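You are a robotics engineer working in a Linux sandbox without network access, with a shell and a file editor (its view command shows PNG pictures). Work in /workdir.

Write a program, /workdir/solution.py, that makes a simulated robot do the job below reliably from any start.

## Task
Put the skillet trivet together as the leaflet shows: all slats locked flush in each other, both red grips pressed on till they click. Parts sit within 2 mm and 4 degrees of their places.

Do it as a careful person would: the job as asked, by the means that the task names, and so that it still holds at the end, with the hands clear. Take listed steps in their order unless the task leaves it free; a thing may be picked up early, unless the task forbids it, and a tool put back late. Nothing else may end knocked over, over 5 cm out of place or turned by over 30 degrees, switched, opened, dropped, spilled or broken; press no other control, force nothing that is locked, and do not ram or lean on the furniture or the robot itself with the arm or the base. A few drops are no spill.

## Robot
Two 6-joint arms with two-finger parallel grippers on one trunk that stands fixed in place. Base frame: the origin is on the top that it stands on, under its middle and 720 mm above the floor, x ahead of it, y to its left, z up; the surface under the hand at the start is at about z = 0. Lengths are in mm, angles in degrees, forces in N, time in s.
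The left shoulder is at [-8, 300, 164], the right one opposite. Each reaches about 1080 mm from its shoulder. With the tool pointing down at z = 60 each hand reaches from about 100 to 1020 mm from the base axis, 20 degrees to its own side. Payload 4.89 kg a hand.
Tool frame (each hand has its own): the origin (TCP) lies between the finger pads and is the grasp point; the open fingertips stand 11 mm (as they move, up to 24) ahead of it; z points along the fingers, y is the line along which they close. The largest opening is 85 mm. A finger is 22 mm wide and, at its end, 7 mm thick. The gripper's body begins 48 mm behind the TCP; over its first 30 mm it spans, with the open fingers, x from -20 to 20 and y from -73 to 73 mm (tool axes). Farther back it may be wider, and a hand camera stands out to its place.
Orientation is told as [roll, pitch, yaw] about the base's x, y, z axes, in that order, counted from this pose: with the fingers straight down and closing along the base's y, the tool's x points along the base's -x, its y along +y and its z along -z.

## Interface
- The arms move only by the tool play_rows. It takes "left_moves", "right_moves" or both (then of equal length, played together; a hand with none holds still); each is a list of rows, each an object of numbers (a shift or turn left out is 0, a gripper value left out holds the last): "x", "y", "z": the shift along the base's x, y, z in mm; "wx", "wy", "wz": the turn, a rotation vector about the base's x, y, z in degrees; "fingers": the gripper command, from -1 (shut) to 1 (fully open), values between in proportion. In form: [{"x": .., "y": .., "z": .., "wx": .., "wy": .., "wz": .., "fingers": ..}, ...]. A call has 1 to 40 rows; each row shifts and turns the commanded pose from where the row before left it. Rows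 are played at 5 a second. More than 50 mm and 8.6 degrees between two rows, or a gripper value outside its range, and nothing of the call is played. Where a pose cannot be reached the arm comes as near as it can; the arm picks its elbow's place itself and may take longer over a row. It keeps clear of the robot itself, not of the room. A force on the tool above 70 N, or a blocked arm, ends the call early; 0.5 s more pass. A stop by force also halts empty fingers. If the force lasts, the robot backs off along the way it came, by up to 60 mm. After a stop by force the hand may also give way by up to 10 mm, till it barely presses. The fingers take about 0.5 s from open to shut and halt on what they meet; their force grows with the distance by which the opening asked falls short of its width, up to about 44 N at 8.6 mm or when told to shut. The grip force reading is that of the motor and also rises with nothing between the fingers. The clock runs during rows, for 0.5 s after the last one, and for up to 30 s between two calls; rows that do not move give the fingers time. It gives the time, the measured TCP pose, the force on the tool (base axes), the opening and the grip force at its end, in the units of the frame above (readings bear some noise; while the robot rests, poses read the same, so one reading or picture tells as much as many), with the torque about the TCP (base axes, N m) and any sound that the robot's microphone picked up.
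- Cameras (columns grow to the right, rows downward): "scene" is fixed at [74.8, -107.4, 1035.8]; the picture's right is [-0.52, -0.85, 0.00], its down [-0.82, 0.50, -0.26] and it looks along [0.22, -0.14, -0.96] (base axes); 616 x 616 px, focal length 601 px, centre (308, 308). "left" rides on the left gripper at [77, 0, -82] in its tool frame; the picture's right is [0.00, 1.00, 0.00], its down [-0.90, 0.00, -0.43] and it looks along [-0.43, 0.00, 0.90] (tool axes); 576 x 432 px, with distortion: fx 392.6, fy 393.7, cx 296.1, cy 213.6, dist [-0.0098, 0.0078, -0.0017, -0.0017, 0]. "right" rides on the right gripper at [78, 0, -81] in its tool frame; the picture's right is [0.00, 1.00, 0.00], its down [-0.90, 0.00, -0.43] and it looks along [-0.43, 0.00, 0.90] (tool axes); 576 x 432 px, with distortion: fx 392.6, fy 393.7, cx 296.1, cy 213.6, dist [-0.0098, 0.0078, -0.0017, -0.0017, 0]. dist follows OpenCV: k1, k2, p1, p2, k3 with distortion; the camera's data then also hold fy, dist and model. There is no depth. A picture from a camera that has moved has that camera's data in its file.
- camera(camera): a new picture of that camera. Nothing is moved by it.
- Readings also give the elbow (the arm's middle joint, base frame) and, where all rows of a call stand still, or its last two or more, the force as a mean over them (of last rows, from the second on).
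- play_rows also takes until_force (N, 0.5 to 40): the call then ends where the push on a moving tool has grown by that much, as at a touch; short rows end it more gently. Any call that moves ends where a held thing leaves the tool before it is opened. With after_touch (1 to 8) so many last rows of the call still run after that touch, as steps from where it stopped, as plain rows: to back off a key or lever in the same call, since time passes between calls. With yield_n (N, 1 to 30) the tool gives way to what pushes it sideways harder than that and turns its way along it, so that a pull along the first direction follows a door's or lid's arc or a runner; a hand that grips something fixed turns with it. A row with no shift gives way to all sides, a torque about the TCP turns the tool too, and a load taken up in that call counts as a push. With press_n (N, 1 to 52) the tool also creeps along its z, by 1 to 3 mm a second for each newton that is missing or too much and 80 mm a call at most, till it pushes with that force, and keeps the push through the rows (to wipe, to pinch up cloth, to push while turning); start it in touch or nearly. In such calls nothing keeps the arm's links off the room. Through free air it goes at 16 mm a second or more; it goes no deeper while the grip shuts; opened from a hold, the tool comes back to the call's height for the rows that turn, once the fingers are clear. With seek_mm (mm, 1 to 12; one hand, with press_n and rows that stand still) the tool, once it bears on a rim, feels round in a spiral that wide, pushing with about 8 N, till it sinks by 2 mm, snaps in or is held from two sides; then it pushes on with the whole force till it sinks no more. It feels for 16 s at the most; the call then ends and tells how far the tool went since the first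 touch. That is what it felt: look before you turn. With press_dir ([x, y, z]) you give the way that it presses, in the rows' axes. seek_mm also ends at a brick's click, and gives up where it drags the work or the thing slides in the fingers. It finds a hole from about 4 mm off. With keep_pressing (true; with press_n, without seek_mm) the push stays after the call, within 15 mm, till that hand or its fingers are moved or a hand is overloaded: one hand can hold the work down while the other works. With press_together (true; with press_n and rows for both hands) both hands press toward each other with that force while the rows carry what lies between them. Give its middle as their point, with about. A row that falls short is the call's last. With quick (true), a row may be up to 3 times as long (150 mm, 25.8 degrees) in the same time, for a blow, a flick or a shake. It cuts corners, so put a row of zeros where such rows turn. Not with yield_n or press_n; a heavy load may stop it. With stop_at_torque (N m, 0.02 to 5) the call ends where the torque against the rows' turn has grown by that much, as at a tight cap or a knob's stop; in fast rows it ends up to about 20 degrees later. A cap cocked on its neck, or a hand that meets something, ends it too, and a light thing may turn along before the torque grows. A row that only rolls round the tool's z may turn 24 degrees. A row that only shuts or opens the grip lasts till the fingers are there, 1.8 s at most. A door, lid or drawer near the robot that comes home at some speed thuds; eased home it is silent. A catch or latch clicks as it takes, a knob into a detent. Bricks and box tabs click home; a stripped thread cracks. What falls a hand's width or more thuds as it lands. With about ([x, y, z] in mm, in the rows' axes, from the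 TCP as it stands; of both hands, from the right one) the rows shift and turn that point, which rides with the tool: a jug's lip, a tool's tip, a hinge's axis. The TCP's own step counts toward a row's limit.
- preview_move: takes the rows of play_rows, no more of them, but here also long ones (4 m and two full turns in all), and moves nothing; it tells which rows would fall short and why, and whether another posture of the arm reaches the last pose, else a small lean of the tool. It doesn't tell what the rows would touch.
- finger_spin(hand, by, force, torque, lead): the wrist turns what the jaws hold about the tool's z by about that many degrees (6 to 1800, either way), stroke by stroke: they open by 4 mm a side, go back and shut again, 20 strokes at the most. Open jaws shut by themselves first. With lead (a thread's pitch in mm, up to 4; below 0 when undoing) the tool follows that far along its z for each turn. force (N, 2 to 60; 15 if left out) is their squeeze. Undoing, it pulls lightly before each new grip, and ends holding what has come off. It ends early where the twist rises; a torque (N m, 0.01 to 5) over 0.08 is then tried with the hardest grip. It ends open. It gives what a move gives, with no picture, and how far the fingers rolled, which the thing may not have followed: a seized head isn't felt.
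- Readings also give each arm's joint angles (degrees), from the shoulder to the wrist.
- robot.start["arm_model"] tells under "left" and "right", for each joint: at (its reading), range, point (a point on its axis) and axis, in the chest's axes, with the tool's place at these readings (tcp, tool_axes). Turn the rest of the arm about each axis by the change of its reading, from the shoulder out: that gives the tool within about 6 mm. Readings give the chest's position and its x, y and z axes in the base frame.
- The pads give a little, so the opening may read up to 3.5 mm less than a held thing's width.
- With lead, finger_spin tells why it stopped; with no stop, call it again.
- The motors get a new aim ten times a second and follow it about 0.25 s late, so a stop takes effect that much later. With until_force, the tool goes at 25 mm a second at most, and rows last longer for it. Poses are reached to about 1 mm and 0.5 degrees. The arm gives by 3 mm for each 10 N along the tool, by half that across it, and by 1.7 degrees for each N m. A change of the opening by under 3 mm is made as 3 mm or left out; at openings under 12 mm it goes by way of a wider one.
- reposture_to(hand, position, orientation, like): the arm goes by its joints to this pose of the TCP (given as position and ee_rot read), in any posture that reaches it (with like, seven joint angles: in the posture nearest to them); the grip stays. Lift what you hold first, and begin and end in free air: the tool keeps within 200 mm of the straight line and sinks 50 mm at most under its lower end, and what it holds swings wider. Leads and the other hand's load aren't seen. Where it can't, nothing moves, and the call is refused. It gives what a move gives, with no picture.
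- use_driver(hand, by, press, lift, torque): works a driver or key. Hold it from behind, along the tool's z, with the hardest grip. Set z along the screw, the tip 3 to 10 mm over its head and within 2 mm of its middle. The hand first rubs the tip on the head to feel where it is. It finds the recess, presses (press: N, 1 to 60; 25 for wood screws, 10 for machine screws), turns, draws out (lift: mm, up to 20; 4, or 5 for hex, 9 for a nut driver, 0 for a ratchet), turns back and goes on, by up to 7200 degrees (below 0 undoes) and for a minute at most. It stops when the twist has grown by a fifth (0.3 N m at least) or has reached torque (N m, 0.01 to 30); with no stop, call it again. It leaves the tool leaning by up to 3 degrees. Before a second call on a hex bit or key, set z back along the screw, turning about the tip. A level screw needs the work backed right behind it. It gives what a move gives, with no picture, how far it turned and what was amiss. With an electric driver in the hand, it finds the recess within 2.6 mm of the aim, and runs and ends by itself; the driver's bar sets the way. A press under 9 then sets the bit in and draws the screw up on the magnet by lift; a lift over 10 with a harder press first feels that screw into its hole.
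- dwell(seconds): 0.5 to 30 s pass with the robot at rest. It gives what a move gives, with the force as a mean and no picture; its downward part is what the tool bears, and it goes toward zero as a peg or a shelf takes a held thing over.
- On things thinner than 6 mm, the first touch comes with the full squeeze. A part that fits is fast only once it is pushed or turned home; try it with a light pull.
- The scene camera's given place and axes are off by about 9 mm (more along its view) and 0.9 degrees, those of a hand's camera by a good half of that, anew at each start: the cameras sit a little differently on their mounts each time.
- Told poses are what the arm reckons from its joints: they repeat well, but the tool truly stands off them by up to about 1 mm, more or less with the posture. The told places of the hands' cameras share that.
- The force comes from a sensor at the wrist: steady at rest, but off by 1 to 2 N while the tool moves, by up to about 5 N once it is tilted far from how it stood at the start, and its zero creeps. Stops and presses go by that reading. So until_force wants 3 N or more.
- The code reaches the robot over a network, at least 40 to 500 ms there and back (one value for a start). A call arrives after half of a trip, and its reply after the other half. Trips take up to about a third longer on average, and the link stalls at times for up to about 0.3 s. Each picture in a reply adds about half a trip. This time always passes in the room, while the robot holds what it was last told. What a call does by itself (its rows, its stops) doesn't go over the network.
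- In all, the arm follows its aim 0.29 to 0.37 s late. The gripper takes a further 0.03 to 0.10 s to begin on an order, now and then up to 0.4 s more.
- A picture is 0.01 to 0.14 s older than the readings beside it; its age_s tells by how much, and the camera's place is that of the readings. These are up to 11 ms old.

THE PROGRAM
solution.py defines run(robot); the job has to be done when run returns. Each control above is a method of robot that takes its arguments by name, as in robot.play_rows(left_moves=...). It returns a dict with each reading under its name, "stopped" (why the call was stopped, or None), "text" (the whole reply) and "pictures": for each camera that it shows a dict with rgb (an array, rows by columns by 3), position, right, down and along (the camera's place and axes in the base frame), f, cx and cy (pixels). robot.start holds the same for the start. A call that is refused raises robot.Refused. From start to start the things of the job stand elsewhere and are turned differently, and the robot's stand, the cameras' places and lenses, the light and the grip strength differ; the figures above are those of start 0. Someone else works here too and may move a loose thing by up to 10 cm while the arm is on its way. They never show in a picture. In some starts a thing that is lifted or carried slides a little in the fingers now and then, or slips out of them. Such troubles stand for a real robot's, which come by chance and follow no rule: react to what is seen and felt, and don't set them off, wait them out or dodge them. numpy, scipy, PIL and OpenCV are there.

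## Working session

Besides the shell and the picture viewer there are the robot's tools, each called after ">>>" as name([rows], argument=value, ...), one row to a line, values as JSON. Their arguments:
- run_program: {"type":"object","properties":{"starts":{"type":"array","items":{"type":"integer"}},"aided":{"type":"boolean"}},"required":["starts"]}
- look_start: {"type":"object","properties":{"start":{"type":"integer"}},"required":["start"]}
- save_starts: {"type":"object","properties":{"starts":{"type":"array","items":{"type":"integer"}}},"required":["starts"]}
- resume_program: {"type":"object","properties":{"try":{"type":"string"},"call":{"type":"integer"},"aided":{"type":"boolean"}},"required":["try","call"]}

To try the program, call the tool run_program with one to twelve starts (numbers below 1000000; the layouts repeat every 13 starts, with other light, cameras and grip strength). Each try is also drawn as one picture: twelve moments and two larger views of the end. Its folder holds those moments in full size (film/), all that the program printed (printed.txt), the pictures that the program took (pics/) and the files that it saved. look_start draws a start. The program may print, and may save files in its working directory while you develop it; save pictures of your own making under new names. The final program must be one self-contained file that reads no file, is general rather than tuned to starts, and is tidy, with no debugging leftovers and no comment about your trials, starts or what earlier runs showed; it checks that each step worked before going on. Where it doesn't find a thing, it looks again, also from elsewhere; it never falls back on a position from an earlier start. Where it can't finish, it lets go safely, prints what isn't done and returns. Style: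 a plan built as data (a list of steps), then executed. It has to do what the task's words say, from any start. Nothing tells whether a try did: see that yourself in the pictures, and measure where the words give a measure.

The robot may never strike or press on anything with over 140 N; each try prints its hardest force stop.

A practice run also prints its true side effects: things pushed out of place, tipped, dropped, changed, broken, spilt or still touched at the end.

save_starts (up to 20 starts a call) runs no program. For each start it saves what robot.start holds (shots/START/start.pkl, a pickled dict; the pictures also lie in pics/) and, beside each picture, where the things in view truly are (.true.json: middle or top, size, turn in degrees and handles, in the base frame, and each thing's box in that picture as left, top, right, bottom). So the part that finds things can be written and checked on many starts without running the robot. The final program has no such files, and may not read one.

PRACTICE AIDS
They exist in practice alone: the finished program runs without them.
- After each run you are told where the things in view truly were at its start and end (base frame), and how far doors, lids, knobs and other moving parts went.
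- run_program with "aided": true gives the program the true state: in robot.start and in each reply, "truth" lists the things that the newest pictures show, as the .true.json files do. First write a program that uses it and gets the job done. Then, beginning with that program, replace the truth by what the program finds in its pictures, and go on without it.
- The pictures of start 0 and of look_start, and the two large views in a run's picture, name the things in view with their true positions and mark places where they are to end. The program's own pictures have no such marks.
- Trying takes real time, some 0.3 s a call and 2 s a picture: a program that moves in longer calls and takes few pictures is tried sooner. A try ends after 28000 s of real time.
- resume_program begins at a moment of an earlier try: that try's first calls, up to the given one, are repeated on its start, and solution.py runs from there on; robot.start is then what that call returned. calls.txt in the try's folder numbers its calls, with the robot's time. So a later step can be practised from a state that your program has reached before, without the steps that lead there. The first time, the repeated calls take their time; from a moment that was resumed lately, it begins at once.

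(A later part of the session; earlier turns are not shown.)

```bash
cd /workdir && cat dev/src/72_room.py dev/src/74_arm.py dev/src/76_planner.py
```

```text
# ---------------------------------------------------------------- the free space

CELL = 10.0
ROOM_LOW = np.array([-400.0, -1100.0, 0.0])
ROOM_CELLS = (140, 220, 44)
TALLEST = 270.0         # taken for what may stand where no picture shows the table
CLUTTER = 30.0          # no part is higher, loose or seated
BASE_SWEEP = 300.0      # nothing tall stands this near to an arm's base
MAST = ((np.array([0.0, 0.0, 0.0]), np.array([0.0, 0.0, 40.0]), 62.0),
        (np.array([0.0, 0.0, 60.0]), np.array([-153.0, 0.0, 740.0]), 35.0),
        (np.array([-153.0, 0.0, 740.0]), np.array([-178.0, 0.0, 920.0]), 60.0))
BEHIND_MAST = np.array([[-300.0, -150.0], [-300.0, 150.0]])


class Room:
    """The space that is known to be free: between the walls, and above what stands on the table."""

    def __init__(self, arms):
        self.voxels = ROOM_LOW + CELL * np.moveaxis(np.indices(ROOM_CELLS), 0, -1)
        self.ground = self.voxels[:, :, 0]
        self.height = np.full(ROOM_CELLS[:2], TALLEST)
        self.outline = BEHIND_MAST
        around = np.radians(np.arange(0, 360, 30))
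        for arm in arms:
            self.height[norm(self.ground[..., :2] - arm.shoulder[:2]) < BASE_SWEEP] = CLUTTER
            centres, radii = arm.spheres()
            self.widen(centres[:, None, :2] + (radii[:, None, None] + 12) * np.c_[np.cos(around), np.sin(around)])
        self.measure()

    def widen(self, points):
        """Takes these points to lie within the walls, and with them all that lies between."""
        hull = ConvexHull(np.r_[self.outline, points.reshape(-1, 2)])
        self.outline, self.walls = hull.points[hull.vertices], hull.equations

    def inside(self, points):
        """How far the points lie within the known walls."""
        return -(points[..., :2] @ self.walls[:, :2].T + self.walls[:, 2]).max(-1)

    @staticmethod
    def in_sight(view, mask, points):
        sight = unit(points - view.eye)
        return (sight[..., 2] < -0.6) & (sample(mask, view.project(points)) > 0.99)

    def see_table(self, view):
        table = cv2.erode(view.table, np.ones((21, 21), np.uint8))
        self.widen(self.ground[self.in_sight(view, table, self.ground)][:, :2])

    def carve(self, view, things):
        """Frees the space through which the view shows the table or one of the things.

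        Anything foreign may hide a part of a known thing, or be shiny and mirror the table.
        """
        known = np.zeros_like(view.table)
        for thing in things:
            for body in plate_outline(10) if thing.kind == PLATE else [box_corners(-thing.half - 10, thing.half + 10)]:
                view.paint(known, place(thing.pose, body), 1)
            self.height[thing.distance(self.ground + thing.half[2] * UP) < 8] = 0
        foreign = cv2.morphologyEx(view.clear * (1 - np.maximum(view.table, known)), cv2.MORPH_OPEN, np.ones((15, 15)))
        apart = cv2.distanceTransform((1 - foreign).astype(np.uint8), cv2.DIST_L2, 3)
        plain = ndimage.gaussian_gradient_magnitude(view.light, 1.0) < 0.022
        free = np.maximum(view.table * (plain | (apart > 90)), known * np.maximum(view.table, apart > 30))
        free = cv2.morphologyEx(free, cv2.MORPH_CLOSE, np.ones((3, 3)))
        free = cv2.morphologyEx(free * view.clear, cv2.MORPH_OPEN, np.ones((19, 19)))
        levels = self.voxels[..., 2]
        doubtful = (levels < self.height[..., None]) & (norm(self.ground - view.eye) < 800)[..., None]
        doubtful[doubtful] = self.in_sight(view, free, self.voxels[doubtful])
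        self.height = np.minimum(self.height, np.where(doubtful, levels, TALLEST).min(-1))
        self.distances = None

    def measure(self):
        height = np.where(self.height > CLUTTER, self.height, -1)
        self.distances = CELL * (ndimage.distance_transform_edt(self.voxels[..., 2] > height[..., None]) - 0.5)

    def headroom(self, centres, radii):
        """The least gap between spheres (n, m, 3) and what stands on the table."""
        if self.distances is None:
            self.measure()
        cells = np.moveaxis((centres - ROOM_LOW) / CELL, -1, 0)
        return (ndimage.map_coordinates(self.distances, cells, order=1, mode="nearest") - radii).min(1)

    def elbow_room(self, centres, radii):
        """The least gap between spheres (n, m, 3) and the walls or the robot's mast."""
        gaps = [segment_distance(centres, start[None], stop[None]) - radius for start, stop, radius in MAST]
        return (np.min(gaps + [self.inside(centres)], axis=0) - radii).min(1)

    def bare(self, points):
        """At which of these points the table, or one of the known things, has been seen."""
        cells = np.moveaxis((points[..., :2] - ROOM_LOW[:2]) / CELL, -1, 0)
        return ndimage.map_coordinates(self.height, cells, order=0, mode="nearest") == 0
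# ---------------------------------------------------------------- one arm

ROWS_PER_CALL = 40
ROW_TURN = 8.0          # degrees
FAST, CARRYING, SLOW = 45.0, 30.0, 3.0      # mm for each row
FINEST_STEP = np.array([1.1, 1.1, 1.1, 0.5, 0.5, 0.5])
STILL = {"x": 0.0}
DOWNWARD = [0.0, 0.0, -1.0]


class Trouble(Exception):
    """Something went otherwise than planned."""


def step_between(before, after):
    """The shift and the rotation vector, in the base's axes, from one pose to another."""
    return np.r_[(after - before)[:3, 3], pose_twist(after @ inverse(before))[3:]]


def as_row(step):
    return dict(zip(("x", "y", "z", "wx", "wy", "wz"), map(float, step)))


def solid_spheres(thing):
    """Rows of (x, y, z, radius) that fill a part."""
    along = np.linspace(9 - thing.half[0], thing.half[0] - 9, 2 + int(thing.half[0] / 9))
    return np.c_[place(thing.pose, np.c_[along, 0 * along, 0 * along]), 0 * along + thing.half[1:].max()]


class Arm:
    """One arm with its gripper and camera; readings is shared with the other arm."""

    def __init__(self, robot, hand, readings):
        self.robot, self.hand, self.readings = robot, hand, readings
        self.shoulder = np.add(readings["chest position"], readings["arm_model"][hand]["point"][0])
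        self.mount = inverse(self.tool) @ camera_pose(readings["pictures"][hand])
        self.load = None        # the part in the fingers, in the tool frame
        self.trail = deque([self.tool], maxlen=12)

    @property
    def tool(self):
        return tool_poses([self.readings[self.hand + "_position"]], [self.readings[self.hand + "_ee_rot"]])[0]

    @property
    def gap(self):
        return round(float(np.clip(self.readings[self.hand + "_finger_gap"], 0, FULLY_OPEN)))

    @property
    def dropped(self):
        return self.load is not None and self.gap < 2 * self.load.half[1] - 4

    def links(self, tools):
        return Linkage(self.shoulder, np.reshape(tools, (-1, 4, 4)))

    def spheres(self, tools=None, names=None):
        """Centres and radii that fill the hand and the named links at these tool poses, or as they stand."""
        tools = self.tool[None] if tools is None else tools
        centres, radii = self.links(tools).spheres(names)
        hand = hand_spheres(self.gap) if self.load is None else np.r_[hand_spheres(self.gap), solid_spheres(self.load)]
        centres = np.concatenate([centres, place_each(tools, hand[:, :3])], 1)
        return centres.reshape(-1, 3), np.tile(np.r_[radii, hand[:, 3]], len(tools))

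    def blend(self, start, goal, step=FAST):
        """Tool poses from start to goal, swung round the arm's base and turned the way that the wrist can turn."""
        ends = np.array([start, goal])
        offsets = ends[:, :3, 3] - self.shoulder
        first, last = np.c_[np.degrees(np.arctan2(offsets[:, 1], offsets[:, 0])), norm(offsets[:, :2]), offsets[:, 2],
                            tool_angles(ends)]
        swing, *_, spin = -np.sign(self.shoulder[1]) * np.diff(self.links(ends).angles, axis=0)[0]
        change = last - first
        change[[0, 5]] = (swing, swing - spin) + wrapped(change[[0, 5]] - (swing, swing - spin))
        length = norm(np.array([np.radians(change[0]) * max(first[1], last[1]), change[1], change[2]]))
        count = int(np.ceil(max(length / step, np.abs(change[3:]).sum() / ROW_TURN, 1)))
        stances = np.linspace(first, first + change, count + 1)
        bearing, radius, height = np.radians(stances[:, 0]), stances[:, 1], stances[:, 2]
        return tool_poses(self.shoulder + np.c_[radius * np.cos(bearing), radius * np.sin(bearing), height],
                          stances[:, 3:])

    def rows_to(self, goal, step):
        poses = self.blend(self.tool, goal, step)
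        return [as_row(step_between(before, after)) for before, after in zip(poses, poses[1:])]

    def play(self, rows, **options):
        """Plays the rows, to their end or to the touch that was asked for."""
        for first in range(0, len(rows), ROWS_PER_CALL):
            reply = self.robot.play_rows(**{self.hand + "_moves": rows[first:first + ROWS_PER_CALL]}, **options)
            self.readings.update({name: value for name, value in reply.items() if name != "pictures"})
            self.readings["snapped"] |= any(line.startswith("heard") and ("snap" in line or "click" in line)
                                            for line in reply["text"].splitlines())
            if self.dropped:
                raise Trouble(f"the {self.load.kind.name} slipped out of the {self.hand} hand")
            if reply["stopped"] and "as was asked" not in reply["stopped"] and "seek_mm" not in options:
                raise Trouble(reply["stopped"])
            if reply["stopped"]:
                break

    def move(self, goal, step=None):
        self.play(self.rows_to(goal, step or (FAST if self.load is None else CARRYING)) + [STILL])

    def reaches(self, goal):
        """Whether the robot itself would go to goal the way that move does."""
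        rows = self.rows_to(goal, FAST)[:ROWS_PER_CALL]
        return "fall short" not in self.robot.preview_move(**{self.hand + "_moves": rows})["text"]

    def settle(self, goal):
        """Brings the tool as near to goal as the motors' finest steps allow."""
        for _ in range(4):
            error = step_between(self.tool, goal)
            steps = np.rint(0.9 * error / FINEST_STEP)
            if not steps.any():
                break
            if np.abs(steps).max() > 8:
                self.move(goal, CARRYING)
            else:
                self.play([as_row(steps * FINEST_STEP), STILL])

    def feel(self, offset, force, step=SLOW):
        """Shifts the tool straight by offset, or till a touch."""
        count = int(np.ceil(max(norm(offset) / step, 1)))
        self.play([as_row(offset / count)] * count, until_force=force)

    def lower(self, height, force, step=SLOW):
        """Goes straight down to that TCP height or till a touch, and tells by how much it fell short."""
        self.feel((height - self.tool[2, 3]) * UP, force, step)
        return self.tool[2, 3] - height

    def find_way_down(self, height, force, allowed):
        """Goes down like lower, feeling round if it is held up early; tells whether it ends low enough."""
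        if self.lower(height, force) > allowed:
            self.play([STILL, STILL], press_n=10, seek_mm=4, press_dir=DOWNWARD)
        return self.tool[2, 3] - height <= allowed

    def rise(self, height):
        """Goes straight up to that TCP height."""
        for _ in range(2):
            if height - self.tool[2, 3] > 2:
                self.move(shift(z=height - self.tool[2, 3]) @ self.tool, CARRYING)

    def grip(self, gap):
        if abs(gap - self.gap) > 1.5:
            self.play([{"fingers": min(2 * gap / FULLY_OPEN - 1, 1.0)}, STILL, STILL])

    def held(self, tool):
        """The part in the fingers, if any, with the tool at that pose."""
        return [] if self.load is None else [self.load.at(tool @ self.load.pose)]

    def picture(self):
        return self.robot.camera(camera=self.hand)["pictures"][self.hand]
# ---------------------------------------------------------------- ways through the free space

TIPS = 10               # so many of the hand's spheres may dip in between the parts
SAFE_HEIGHT = 340.0     # of the TCP, above all that stands on the table
ARM_MARGIN = 32.0       # between the two arms
FOOT_MARGIN = 26.0      # between a hand with its load and the foot of either arm
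BERTH = 18.0            # more room for what stands on the table, where there is no need to go near it


def effort(arm, starts, goals):
    """About how many rows it takes from each start to each goal."""
    starts, goals = np.reshape(starts, (-1, 4, 4)), np.reshape(goals, (-1, 4, 4))
    turns = np.abs(arm.links(starts).angles[:, None] - arm.links(goals).angles)[..., [0, 4, 5]].max(-1)
    return np.hypot(norm(starts[:, None, :3, 3] - goals[:, :3, 3]) / FAST, turns / ROW_TURN)


class Planner:
    """Moves either arm clear of the room, of itself and of the other arm."""

    def __init__(self, arms, room):
        self.arms, self.room = arms, room
        self.random = np.random.default_rng(0)

    def other(self, arm):
        return self.arms[1 - self.arms.index(arm)]

    def margins(self, arm, tools, gap, load=None, dip_under=None, berth=0.0):
        """By how many mm each tool pose keeps each of its margins; the other arm counts with its base alone.

        With dip_under, the fingertips alone may go under that height.
        """
        links = arm.links(tools)
        own = hand_spheres(gap)
        spheres = own if load is None else np.r_[own, solid_spheres(load)]
        hand, radii = place_each(tools, spheres[:, :3]), spheres[:, 3]
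        spare = np.repeat((27, 8, 22), (len(own) - 2, 2, len(spheres) - len(own)))    # gripper, camera, load
        lowest = hand[..., 2] - radii
        wrists, outer = links.spheres(WRIST_LINKS), links.spheres(OUTER_LINKS)
        other = self.other(arm).links(self.other(arm).tool)
        return np.array([
            links.slack,
            lowest.min(1) - CLUTTER - 2 if dip_under is None else lowest[:, TIPS:len(own)].min(1) - dip_under - 2,
            links.clearance(hand, radii + spare, TRUNK_LINKS),
            links.clearance(hand[:, len(own) - 2:], radii[len(own) - 2:], ["forearm"]) - 8,
            *(base.clearance(hand, radii, ["foot"]) - FOOT_MARGIN for base in (links, other)),
            links.clearance(*wrists, TRUNK_LINKS) - 15,
            other.clearance(hand, radii, ["column"]) - 17, other.clearance(*outer, BASE_LINKS) - 35,
            self.room.headroom(hand, radii) - 5 - berth, self.room.headroom(*outer) - 15 - berth,
            self.room.elbow_room(hand, radii) - 10, self.room.elbow_room(*outer) - 10]).T

    def clearance(self, *arguments, **options):
        """The least of the margins at each tool pose."""
        return self.margins(*arguments, **options).min(1)

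    @staticmethod
    def apart(arm, tools, centres, radii):
        """By how many mm the arm at each tool pose keeps its margin to the given spheres of the other arm."""
        hand = hand_spheres(arm.gap)[TIPS - 2:]
        hand = hand if arm.load is None else np.r_[hand, solid_spheres(arm.load)]
        gaps = cdist(place_each(tools, hand[:, :3]).reshape(-1, 3), centres) - radii
        gaps = (gaps.min(1).reshape(len(tools), -1) - hand[:, 3]).min(1)
        return np.minimum(gaps, arm.links(tools).clearance(centres[None], radii, MOVING_LINKS)) - ARM_MARGIN

    def stopovers(self, arm, start, goal, count=70):
        """Poses by way of which the arm might get round what lies between start and goal."""
        ends = np.array([start, goal])
        picks = ends[self.random.integers(2, size=count)]
        low = ends[:, 2, 3].min()
        positions = picks[:, :3, 3] + self.random.normal(size=(count, 3)) * self.random.uniform(20, 220, (count, 1))
        positions[:, 2] = self.random.choice([low + 10, low + 10, low + 80, SAFE_HEIGHT], count)
        angles = tool_angles(picks)
        angles[:, 2] += self.random.normal(0, 45, count)
        if arm.load is None:
            angles[:, :2] *= self.random.uniform(size=(count, 1))
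        raised = [shift(z=height - end[2, 3]) @ end for end in ends
                  for height in (ends[:, 2, 3].max(), low + 90, SAFE_HEIGHT) if height > end[2, 3]]
        return np.r_[np.reshape(raised, (-1, 4, 4)), tool_poses(positions, angles), np.array(arm.trail)]

    def route(self, arm, goal, round_other):
        """Stops from where the arm stands to goal with a free way between each two, or None."""
        rival = self.other(arm).spheres(names=MOVING_LINKS)

        def margins(tools, berth=0.0):
            own = self.margins(arm, tools, arm.gap, arm.load, berth=berth)
            return np.c_[own, self.apart(arm, tools, *rival)] if round_other else own

        if margins(goal[None]).min() < -10:
            return None
        routes = (self.search(arm, goal, partial(margins, berth=berth)) for berth in (BERTH, BERTH / 3))
        return next((stops for stops in routes if stops is not None), None)

    def search(self, arm, goal, margins):
        """A route that keeps the margins; near its ends, none of them needs to be wider than it is there."""
        @lru_cache(None)
        def free(a, b):
            poses = arm.blend(stops[a], stops[b], 25.0)
            near_end = norm((poses[:, None] - stops[:2]) @ arm.mount[:, 3]) < 120
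            return (margins(poses) > (near_end[..., None] * shortfall).min(1) - 2).all()

        stops = np.array([arm.tool, goal])
        shortfall = np.minimum(margins(stops), 0)
        if free(0, 1):
            return stops
        more = self.stopovers(arm, *stops)
        stops = np.r_[stops, more[margins(more).min(1) > 0]]
        climb = np.maximum(stops[:, 2, 3] - stops[:2, 2, 3].min(), 0) / (30 if arm.load is None else 8)
        cost = effort(arm, stops, stops) + climb + 4
        for _ in range(300):
            before = dijkstra(cost, indices=0, return_predecessors=True)[1]
            if before[1] < 0:
                break
            path = [1]
            while path[0]:
                path.insert(0, before[path[0]])
            legs = sorted(zip(path, path[1:]), key=min)
            blocked = next((leg for leg in legs if not free(*leg)), None)
            if blocked is None:
                return stops[path]
            cost[blocked] = cost[blocked[::-1]] = np.inf
        return None

    @staticmethod
    def follow(arm, stops):
        """Goes along the stops for as long as the robot agrees, and tells whether it got to the last."""
        for stop in stops[1:]:
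            if not arm.reaches(stop):
                return False
            arm.move(stop)
            arm.trail.append(stop)
        return True

    def thread(self, arm, goal):
        """Takes the arm to goal round the other one as that stands, and tells whether it could."""
        stops = self.route(arm, goal, round_other=True)
        return stops is not None and self.follow(arm, stops)

    def park(self, arm, other_tools):
        """Parks the arm high up on its own side, clear of the other arm at these poses; tells whether it could."""
        bearing, radius, twist, height = np.array(list(product(
            range(-130, 131, 10), range(300, 701, 80), (-60, 0, 60), SAFE_HEIGHT + np.array([40, 160, 280])))).T
        offset = arm.tool[:2, 3] - arm.shoulder[:2]
        yaw = tool_angles(arm.tool)[2] + bearing - np.degrees(np.arctan2(offset[1], offset[0])) + twist
        rests = tool_poses(np.c_[arm.shoulder[0] + radius * np.cos(np.radians(bearing)),
                                 arm.shoulder[1] + radius * np.sin(np.radians(bearing)), height],
                           np.c_[0 * yaw, 0 * yaw, yaw])
        free = self.clearance(arm, rests, arm.gap, arm.load, berth=BERTH) > 0
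        rests, sectors = rests[free], bearing[free] // 35
        gaps = self.apart(arm, rests, *self.other(arm).spheres(other_tools, MOVING_LINKS))
        crossing = np.maximum(100 - np.sign(arm.shoulder[1]) * rests[:, 1, 3], 0)
        cost = effort(arm, arm.tool, rests)[0] - np.minimum(gaps, 150) / 15 + rests[:, 2, 3] / 40 + crossing / 12
        order = [k for k in cost.argsort() if gaps[k] > 0]
        best_of_each = sorted(np.unique(sectors[order], return_index=True)[1])
        return any(self.thread(arm, rests[order[k]]) for k in best_of_each[:5])

    def part_arms(self):
        """Parks both arms clear of each other."""
        waiting = [arm for arm in self.arms if not self.park(arm, self.other(arm).tool[None])]
        for arm in waiting:
            self.park(arm, self.other(arm).tool[None])

    def make_room(self, arm, tools):
        """Has the other arm keep clear of this one at these poses, and tells whether it does."""
        other = self.other(arm)
        return self.apart(arm, tools, *other.spheres(names=MOVING_LINKS)).min() >= 0 or self.park(other, tools)

    def travel(self, arm, goal, then=()):
        """Takes the arm to goal if there is a way, with room for the poses that come then."""
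        stops = self.route(arm, goal, round_other=False)
        if stops is None:
            return False
        target = np.array([goal, *then])
        if self.make_room(arm, np.concatenate([arm.blend(a, b)[1:] for a, b in zip(stops, stops[1:])] + [target])):
            return self.follow(arm, stops)
        return self.make_room(arm, target) and self.thread(arm, goal)
```

```bash
cd /workdir && cat dev/src/80_scene.py dev/src/82_survey.py dev/src/84_strays.py
```

```text
# ---------------------------------------------------------------- what the pictures have shown

RESTING = (0.6, 0.5, 0.3)       # spread of z, roll and pitch of a thing that lies flat, seen by a known camera
REARMOST = -80.0                # the table ends here, behind the arms


def levelled(thing):
    """The thing's pose as it lies flat on the table."""
    return level_pose(*thing.middle[:2], thing.half[2], heading(thing.pose))


@dataclass
class Hint:
    """What may be a part, and is worth a better look."""
    seen: np.ndarray
    guessed: np.ndarray
    weight: float = 1.0


class Scene:
    """The plate and the loose parts, kept up to date picture by picture."""

    def __init__(self, arms, room):
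        self.arms, self.room = arms, room
        self.tracker = Tracker()
        self.plate = Thing(PLATE, shift(z=PLATE_TOP / 2))
        self.parts = []
        self.lost = []              # parts that have gone astray, where they were last
        self.tints = dict.fromkeys(HANDS)
        self.hints = []             # of the newest picture

    @property
    def plate_known(self):
        return self.plate in self.tracker.cells

    @property
    def things(self):
        return [self.plate] * self.plate_known + self.parts

    def loose(self, kind):
        return [part for part in self.parts if part.kind == kind]

    def missing(self, kind):
        """How many parts of the kind aren't accounted for."""
        known = self.parts + self.plate.filled + [arm.load for arm in self.arms if arm.load is not None]
        return sum(slot.kind == kind for slot in SLOTS) - sum(part.kind == kind for part in known)

    def lose(self, thing):
        """Takes the thing off the map."""
        self.tracker.drop(thing)
        self.parts = [part for part in self.parts if part is not thing]
        if sum(part.kind == thing.kind for part in self.lost) < self.missing(thing.kind):
            self.lost.append(thing)

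    def miss(self, part):
        """Counts the part as lost where it is, till it is seen or put on the map again."""
        self.lost = [other for other in self.lost if other.kind != part.kind or norm(other.middle - part.middle) > 45]
        self.lost.append(part)

    def regain(self, part):
        """Strikes off the lost part that this one may be."""
        alike = sorted((other for other in self.lost if other.kind == part.kind),
                       key=lambda other: norm(other.middle - part.middle))
        if alike and (len(alike) > self.missing(part.kind) or norm(alike[0].middle - part.middle) < 160):
            self.lost.remove(alike[0])

    def add(self, part, spread=ANYWHERE):
        self.parts.append(part)
        self.tracker.put(part, spread)
        self.regain(part)

    def fill(self, slot):
        self.plate.filled.append(slot)
        self.regain(self.plate.seated(slot))

    def shoot(self, arm, tool=None):
        """Takes a picture; given a tool pose, only imagines one from there."""
        other = self.arms[1 - self.arms.index(arm)]
        return Shot(arm, other, arm.picture() if tool is None else arm.readings["pictures"][arm.hand], tool)

    def view(self, shot):
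        margin = 4 + int(4 * self.tracker.mount_spread(shot.hand)[:2].max())
        return View(shot, self.tracker.correction(shot.hand), margin)

    def develop(self, shot):
        view = self.view(shot)
        view.develop(self.tints[shot.hand])
        self.tints[shot.hand] = view.table_tint
        self.tracker.new_view()
        return view

    def seen(self, view, thing):
        """The thing's pose as this view has it."""
        return self.tracker.predict(view, thing)[0].pose

    def follow(self, view, thing, extra=()):
        """Looks for the thing where it should be, and forgets it if the table shows there instead."""
        expected, spread = self.tracker.predict(view, thing)
        others = [other for other in [*self.things, *extra] if other is not thing]
        result = fit(view, expected, spread + (0.5, 0.5, 0.2, 0.1, 0.1, 0.3), others,
                     reach=np.minimum(2.5 * spread[[0, 1, 2, 5]] + (3, 3, 0.5, 1.5), (30, 30, 20, 12)))
        if result.good and (thing.kind == PLATE or colour_of(view, result.thing) == thing.kind.colour):
            self.tracker.update(view, thing, result)
            return result
        top = expected.top()
        top = top[view.shows(top)]
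        if len(top) > 4 and sample(view.table, view.project(top)).mean() > (0.1 if thing.kind == PLATE else 0.3):
            self.lose(thing)
        return None

    def watch_plate(self, view, extra=()):
        """Measures the plate, wherever in the view it lies."""
        result = self.follow(view, self.plate, extra) if self.plate_known else None
        if result is None and (not self.plate_known or view.shows(self.plate.top()).mean() > 0.3):
            doubt = self.tracker.mount_spread(view.hand)
            spread = np.add(RESTING, (doubt[:3].max(), doubt[3:].max(), doubt[3:].max()))
            result = find_plate(view, self.plate, [*self.parts, *extra], spread)
            if result is not None:
                self.plate.pose = levelled(result.thing)
                self.tracker.put(self.plate)
                self.tracker.update(view, self.plate, result)
        return result

    def watch_parts(self, view, extra=()):
        """Measures the known parts and takes new ones in; returns the fits of those that the view shows."""
        fits = {part: self.follow(view, part, extra) for part in list(self.parts) if view.shows(part.top()).any()}
        fits = {part: result for part, result in fits.items() if result is not None}
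        self.hints = []
        for streak in find_streaks(view, 16.0, [self.plate] * self.plate_known + [*fits, *extra]):
            if streak.points()[:, 0].mean() < REARMOST or not on_table(view, streak):
                continue
            squarely = (unit(view.eye - streak.points())[:, 2].min() > 0.76
                        and not (self.lost and abs(sideways(view, streak.points())) >= OVERHEAD))
            result = identify(view, streak, [*fits, *extra], RESTING) if squarely else None
            if result is None:
                self.hints.append(Hint(streak.points(), streak.guessed_whole(view)))
            elif self.plate_known and self.plate.distance(result.thing.top() * (1, 1, 0)).min() < 1:
                continue
            elif not any(part.overlaps(result.thing) for part in fits):
                part = result.thing.at(levelled(result.thing))
                for stale in [other for other in self.parts if other.overlaps(part)]:
                    self.lose(stale)
                self.add(part)
                self.tracker.update(view, part, result)
                fits[part] = result
        return fits

    def watch(self, view, extra=()):
        """The fits of all things that the view shows."""
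        result = self.watch_plate(view, extra)
        return {**({self.plate: result} if result else {}), **self.watch_parts(view, extra)}

    def shows_seated(self, view, slot):
        """Whether the view shows the slot's part in its place."""
        part = Thing(slot.kind, self.seen(view, self.plate) @ slot_pose(slot))
        result = fit(view, part, (1.5, 1.0, 0.4, 0.3, 0.3, 0.7))
        off = pose_twist(inverse(part.pose) @ result.thing.pose)
        ends_there = result.ends_found > 0 and not result.ends_missing
        return result.good and ends_there and norm(off[:2]) < 2 and abs(off[5]) < 2
# ---------------------------------------------------------------- looking round

WORK_RADIUS = 470.0     # the kit is laid out within this of its plate


class Survey:
    """Chooses where to look from, and looks."""

    def __init__(self, arms, planner, scene):
        self.arms, self.planner, self.scene, self.room = arms, planner, scene, scene.room
        self.random = np.random.default_rng(1)
        self.shots = []

    def viewpoints(self, arm, aims, heights):
        """Free tool poses whose camera points at the aims, each at some turn, lean and height."""
        count = len(aims)
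        angles = np.c_[np.zeros(count), self.random.choice([0, 0, 12, 24], count), self.random.uniform(-180, 180, count)]
        tools = tool_poses(np.c_[np.zeros((count, 2)), self.random.choice(heights, count)], angles)
        cameras = tools @ arm.mount
        sight = cameras[:, :3, 2] + 0.15 * cameras[:, :3, 1]
        hits = cameras[:, :3, 3] - sight * (cameras[:, 2, 3] / sight[:, 2])[:, None]
        tools[:, :2, 3] = aims[:, :2] - hits[:, :2]
        return tools[self.planner.clearance(arm, tools, arm.gap, arm.load, berth=BERTH) > 0]

    @staticmethod
    def quality(view, points):
        """How well a view shows each of the points, from 0 to 1."""
        return view.shows(points) * np.clip((unit(view.eye - points)[:, 2] - 0.72) / 0.12, 0, 1)

    def hint_quality(self, view, hint):
        overhead = np.clip((OVERHEAD - abs(sideways(view, hint.guessed))) / 0.1, 0, 1) if self.scene.lost else 1
        return self.quality(view, hint.guessed).mean() * overhead

    def go_and_shoot(self, arms, aims, heights, worth):
        """Takes a picture from the viewpoint whose view has the most worth for the effort, if any is in reach."""
        choices = []
        for arm in arms:
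            tools = self.viewpoints(arm, aims, heights)[:120]
            for tool, rows in zip(tools, effort(arm, arm.tool, tools)[0] if len(tools) else []):
                choices.append((worth(self.scene.view(self.scene.shoot(arm, tool))) / (1 + rows / 70), arm, tool))
        for _, arm, tool in sorted(choices, key=lambda choice: -choice[0])[:40:2]:
            if self.planner.travel(arm, tool):
                self.shots.append(self.scene.shoot(arm))
                return self.shots[-1]
        return None

    def scatter(self, points, spread, weights=None, count=400):
        picks = self.random.choice(len(points), count, p=None if weights is None else weights / weights.sum())
        return points[picks] + self.random.normal(0, spread, (count, 3)) * (1, 1, 0)

    def open_hints(self, hints):
        """The earlier hints and the newest picture's, each once, without those that a known part explains."""
        hints = list(hints)
        for hint in self.scene.hints:
            same = next((k for k, old in enumerate(hints) if np.median(cdist(hint.seen, old.guessed).min(1)) < 16), None)
            if same is None:
                hints.append(hint)
            elif np.ptp(hint.seen, axis=0).sum() > np.ptp(hints[same].seen, axis=0).sum():
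                hints[same] = replace(hint, weight=hints[same].weight)
        return [hint for hint in hints if all(np.median(part.distance(hint.seen)) > 10 for part in self.scene.parts)]

    def explore(self, centre, reach, take, done, looks):
        """Goes through the kept shots, then looks where hints lie or nothing was seen yet round centre, till done."""
        points = self.room.ground[::3, ::3].reshape(-1, 3)
        points = points[(norm(points - centre * (1, 1, 0)) < 1.5 * reach) & (points[:, 0] > REARMOST)]
        wanted = np.exp(-(norm(points - centre * (1, 1, 0)) / reach) ** 4)
        hints = []

        def worth(view):
            return wanted @ self.quality(view, points) + sum(
                100 * hint.weight * self.hint_quality(view, hint) ** 4 for hint in hints)

        def note(view, fading):
            wanted[:] *= 1 - 0.9 * self.quality(view, points)
            hints[:] = [hint for hint in self.open_hints(hints) if norm(hint.guessed - centre).min() < 1.4 * reach]
            for hint in hints:
                hint.weight *= 1 - 0.8 * self.hint_quality(view, hint) ** fading

        for shot in list(self.shots):
            note(take(shot), 8)
        for _ in range(looks):
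            if done():
                break
            aims = [self.scatter(points, 50, wanted + 1e-3, 250)]
            aims += [self.scatter(hint.guessed[5:7], 70, count=int(60 * hint.weight) + 1) for hint in hints]
            aims = self.random.permutation(np.concatenate(aims))
            shot = self.go_and_shoot(self.arms, aims, (SAFE_HEIGHT, SAFE_HEIGHT, 260), worth)
            if shot is not None:
                note(take(shot), 1)
        return done()

    def take_plate(self, shot):
        view = self.scene.develop(shot)
        self.room.see_table(view)
        self.scene.hints = []
        self.scene.watch_plate(view)
        return view

    def take_all(self, shot):
        view = self.scene.develop(shot)
        self.room.see_table(view)
        self.room.carve(view, [thing for thing, result in self.scene.watch(view).items() if result.support > 0.85])
        return view

    def find_plate(self):
        """Lifts both hands over all that stands on the table, and looks for the plate."""
        for arm in self.arms:
            arm.rise(SAFE_HEIGHT)
        self.shots = [self.scene.shoot(arm) for arm in self.arms]
        between = np.mean([arm.tool[:3, 3] for arm in self.arms], axis=0) * (0.65, 1, 0)
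        if not self.explore(between, 330, self.take_plate, lambda: self.scene.plate_known, 14):
            raise Trouble("the plate is nowhere to be seen")

    def calibrate(self, arm):
        """Looks at the plate from all round, till it is known how the camera sits on the hand."""
        headings = []

        def worth(view):
            rim = self.scene.plate.edges(view.eye).points
            novelty = min([abs(wrapped(heading(view.tool) - earlier)) for earlier in headings] + [120])
            return (view.shows(rim).mean() + self.quality(view, rim).mean()) ** 2 * (15 + novelty)

        for _ in range(7):
            aims = self.scatter(self.scene.plate.middle[None], 45)
            shot = self.go_and_shoot([arm], aims, (SAFE_HEIGHT, 250, 190), worth)
            if shot is None:
                continue
            view = self.scene.develop(shot)
            self.room.see_table(view)
            if self.scene.watch_plate(view):
                headings.append(heading(view.tool))
            if len(headings) >= 3 and self.scene.tracker.mount_spread(arm.hand)[:3].max() < 1.5:
                return
        raise Trouble(f"the {arm.hand} camera doesn't show the plate well enough")

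    def look_aside(self, arm):
        """Looks at the table on the arm's own side, to learn how much room the walls leave it."""
        points = self.room.ground[::3, ::3].reshape(-1, 3)
        points = points[(norm(points - arm.shoulder) < 620) & (points[:, 0] > -60)]
        for _ in range(2):
            points = points[self.room.inside(points) < -20]
            shot = len(points) > 30 and self.go_and_shoot(
                [arm], self.scatter(points, 250, count=1500), (SAFE_HEIGHT,),
                lambda view: self.room.in_sight(view, view.clear, points).sum())
            if not shot:
                break
            view = self.scene.develop(shot)
            self.room.see_table(view)
            points = points[~self.room.in_sight(view, view.clear, points)]

    def look_past_plate(self):
        """Looks back at the plate from far beyond it, to learn how much room the things behind it leave."""
        target = self.scene.plate.middle + (330, 0, 0)
        behind = target + np.array([(x, y, 0) for x in (-190, -150) for y in range(-200, 201, 50)])
        self.go_and_shoot(self.arms, self.scatter(behind.mean(0)[None], 50), (SAFE_HEIGHT,),
                          lambda view: view.shows(behind).mean() * np.exp(-(norm((view.eye - target)[:2]) / 130) ** 2))

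    def search_all(self, found):
        """Looks all round the plate, and tells whether that brought what was sought."""
        return self.explore(self.scene.plate.middle, WORK_RADIUS, self.take_all, found, 16)

    def find_parts(self):
        self.search_all(lambda: all(self.scene.missing(kind) <= 0 for kind in PART_KINDS))

    def search_near(self, last_place, found):
        """Looks afresh round a lost thing's last place, and tells whether that brought it."""
        self.shots = []
        return self.explore(last_place, 170, self.take_all, found, 4)

    def seek(self, last_place, found):
        """Looks for a thing unless it is found already, and tells whether it is then."""
        return found() or self.search_near(last_place, found) or self.search_all(found)

    def look_round(self, centre):
        """Looks through the space round centre that isn't yet known to be free."""
        for _ in range(2):
            near = norm(self.room.ground - centre * (1, 1, 0)) < 230
            columns = self.room.voxels[near][::3, 4::4]
            unknown = columns[columns[..., 2] < self.room.height[near][::3, None]]
            shot = len(unknown) and self.go_and_shoot(
                self.arms, self.scatter(centre[None], 130), (SAFE_HEIGHT,), lambda view: self.would_free(view, unknown))
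            if shot:
                self.take_all(shot)

    def would_free(self, view, points):
        """How many of the points the view would show before what may be the table."""
        behind = view.eye + (points - view.eye) * (view.eye[2] / (view.eye[2] - points[:, 2:]))
        return (self.room.in_sight(view, view.clear, points) & (self.room.inside(behind) > 0)).sum()

    def inspect(self, arms, points, heights):
        """A view that shows the points well."""
        shot = self.go_and_shoot(arms, self.scatter(points.mean(0)[None], 35, count=200), heights,
                                 lambda view: (view.shows(points).mean() + self.quality(view, points).mean()) ** 3)
        if shot is None:
            raise Trouble("no viewpoint can be reached")
        return self.scene.develop(shot)
# ---------------------------------------------------------------- finding a part that doesn't lie flat on the table

VOXEL = 4.0


def colour_votes(view, colour, scene):
    """From 1 where a pixel has that colour to -1 where not; 0 where something may hide a stray part of that colour."""
    plate = np.zeros_like(view.clear)
    for outline in plate_outline(3):
        view.paint(plate, place(scene.plate.pose, outline), 1)
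    grey = view.warmth[plate * view.clear * (1 - view.table) > 0]
    least = np.where(plate > 0, np.percentile(grey, 15) + 0.15 if len(grey) > 2000 else 0.55, 0.36)
    hue = {"red": view.yellow < -0.13, "dark": np.abs(view.yellow + 0.03) < 0.1, "pale": view.yellow > 0.068}[colour]
    votes = ndimage.grey_opening(np.where(hue, np.clip((view.warmth - least) / 0.07, -1, 1), -1), (4, 4))
    other = (1 - plate) * (1 - view.table)
    for block in (block for thing in scene.things for block in thing.blocks()):
        view.paint(other, block.corners(2.0), 0)
        if block.kind.colour == colour:
            view.paint(votes, block.corners(2.0), 0)
    broad = ndimage.grey_opening(other * view.clear, int(45 * view.focal[0] / view.eye[2]))
    broad = ndimage.binary_dilation(broad, iterations=30, mask=other > 0)
    return votes * view.clear * ~broad


def rested(stray, scene):
    """The stray, raised and tilted as little as keeps it out of the table and of the known things."""
    lifts, tilts = np.array(list(product(range(17), range(-8, 9)))).T
    poses = np.array([shift(z=lift) @ stray.pose @ turn("y", tilt * 60 / stray.half[0])
                      for lift, tilt in zip(lifts, tilts)])
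    underside = place_each(poses, np.linspace(2 - stray.half[0], stray.half[0] - 2, 50)[:, None] * (1, 0, 0)
                           - stray.half[2] * UP)
    gaps = np.min([underside[..., 2]] + [solid.distance(underside) for thing in scene.things
                                         for solid in thing.solids()], axis=(0, 2))
    return stray.at(poses[np.argmin(lifts ** 2 + 0.4 * tilts ** 2 + 300 * np.minimum(gaps + 0.5, 0) ** 2)])


def locate(views, lost, centre, reach, scene):
    """The lost part where the views together show its colour round centre, at any height and slant, or None."""
    low = np.r_[centre[:2] - reach, -12]
    voxels = low + VOXEL * np.moveaxis(np.indices((int(2 * reach / VOXEL),) * 2 + (22,)), 0, -1)
    pro = contra = 0
    for view in views:
        votes = sample(colour_votes(view, lost.kind.colour, scene), view.project(voxels))
        pro, contra = pro + np.maximum(votes, 0), contra - np.minimum(votes, 0)
    evidence = (pro - 2 * contra) / np.maximum(pro + contra, min(0.6 * len(views), 3.6))
    points = voxels[(evidence > 0.4) & (pro > 1.2)]
    if len(points) < 10:
        return None
    length = lost.kind.size[0] - 8

    def bears_out(middles, ways):
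        line = middles[:, None] + ways[:, None] * np.linspace(-length / 2, length / 2, 40)[:, None]
        return ndimage.map_coordinates(evidence, np.moveaxis((line - low) / VOXEL, -1, 0), order=1, cval=-1).mean(1)

    random = np.random.default_rng(3)
    first = points[random.integers(len(points), size=40000)]
    chords = points[random.integers(len(points), size=40000)] - first
    usable = (np.abs(norm(chords) - 0.65 * length) < 0.35 * length) & (np.abs(chords[:, 2]) < 0.45 * norm(chords))
    first, chords = first[usable][:6000], chords[usable][:6000]
    if not len(first):
        return None
    middles = first + chords / 2 + unit(chords) * random.uniform(-0.5, 0.5, (len(first), 1)) * (length - norm(chords))[:, None]
    best = bears_out(middles, unit(chords)).argmax()
    middle, way = middles[best], unit(chords[best])
    for _ in range(3):
        body = points[segment_distance(points[None], *(middle + [[-0.5], [0.5]] * way * length)[:, None])[0] < 17]
        if len(body) < 10:
            return None
        way = np.linalg.svd(body - body.mean(0), full_matrices=False)[2][0]
        middles = body.mean(0) + np.outer(np.arange(-40, 41), way)
        middle = middles[ndimage.gaussian_filter1d(bears_out(middles, way[None]), 3).argmax()]
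    if bears_out(middle[None], way[None])[0] < 0.3:
        return None
    slope = np.arcsin(way[2]) * (0.3 if lost.kind == GRIP else 1.0)
    pose = shift(*middle) @ turn("ZY", np.degrees([np.arctan2(way[1], way[0]), -slope]))
    return rested(Thing(lost.kind, pose, UPRIGHT if lost.kind == GRIP else ON_SIDE), scene)


def find_stray(survey, lost, centre, reach):
    """Finds the lost part from the survey's last shots and from more that show it from its sides."""
    scene = survey.scene
    views = [scene.develop(shot) for shot in survey.shots]
    stray = views and locate(views, lost, centre, reach, scene)
    for side in (-1, 1) if stray else ():
        def worth(view):
            aside = side * sideways(view, stray.top())
            return view.shows(stray.top()).mean() ** 2 * np.exp(-((aside - 0.55) / 0.25) ** 2)

        shot = survey.go_and_shoot(survey.arms, survey.scatter(stray.middle[None], 70), (180, 230), worth)
        views += [scene.develop(shot)] if shot else []
    return locate(views, stray, stray.middle, 150, scene) if stray else None
```

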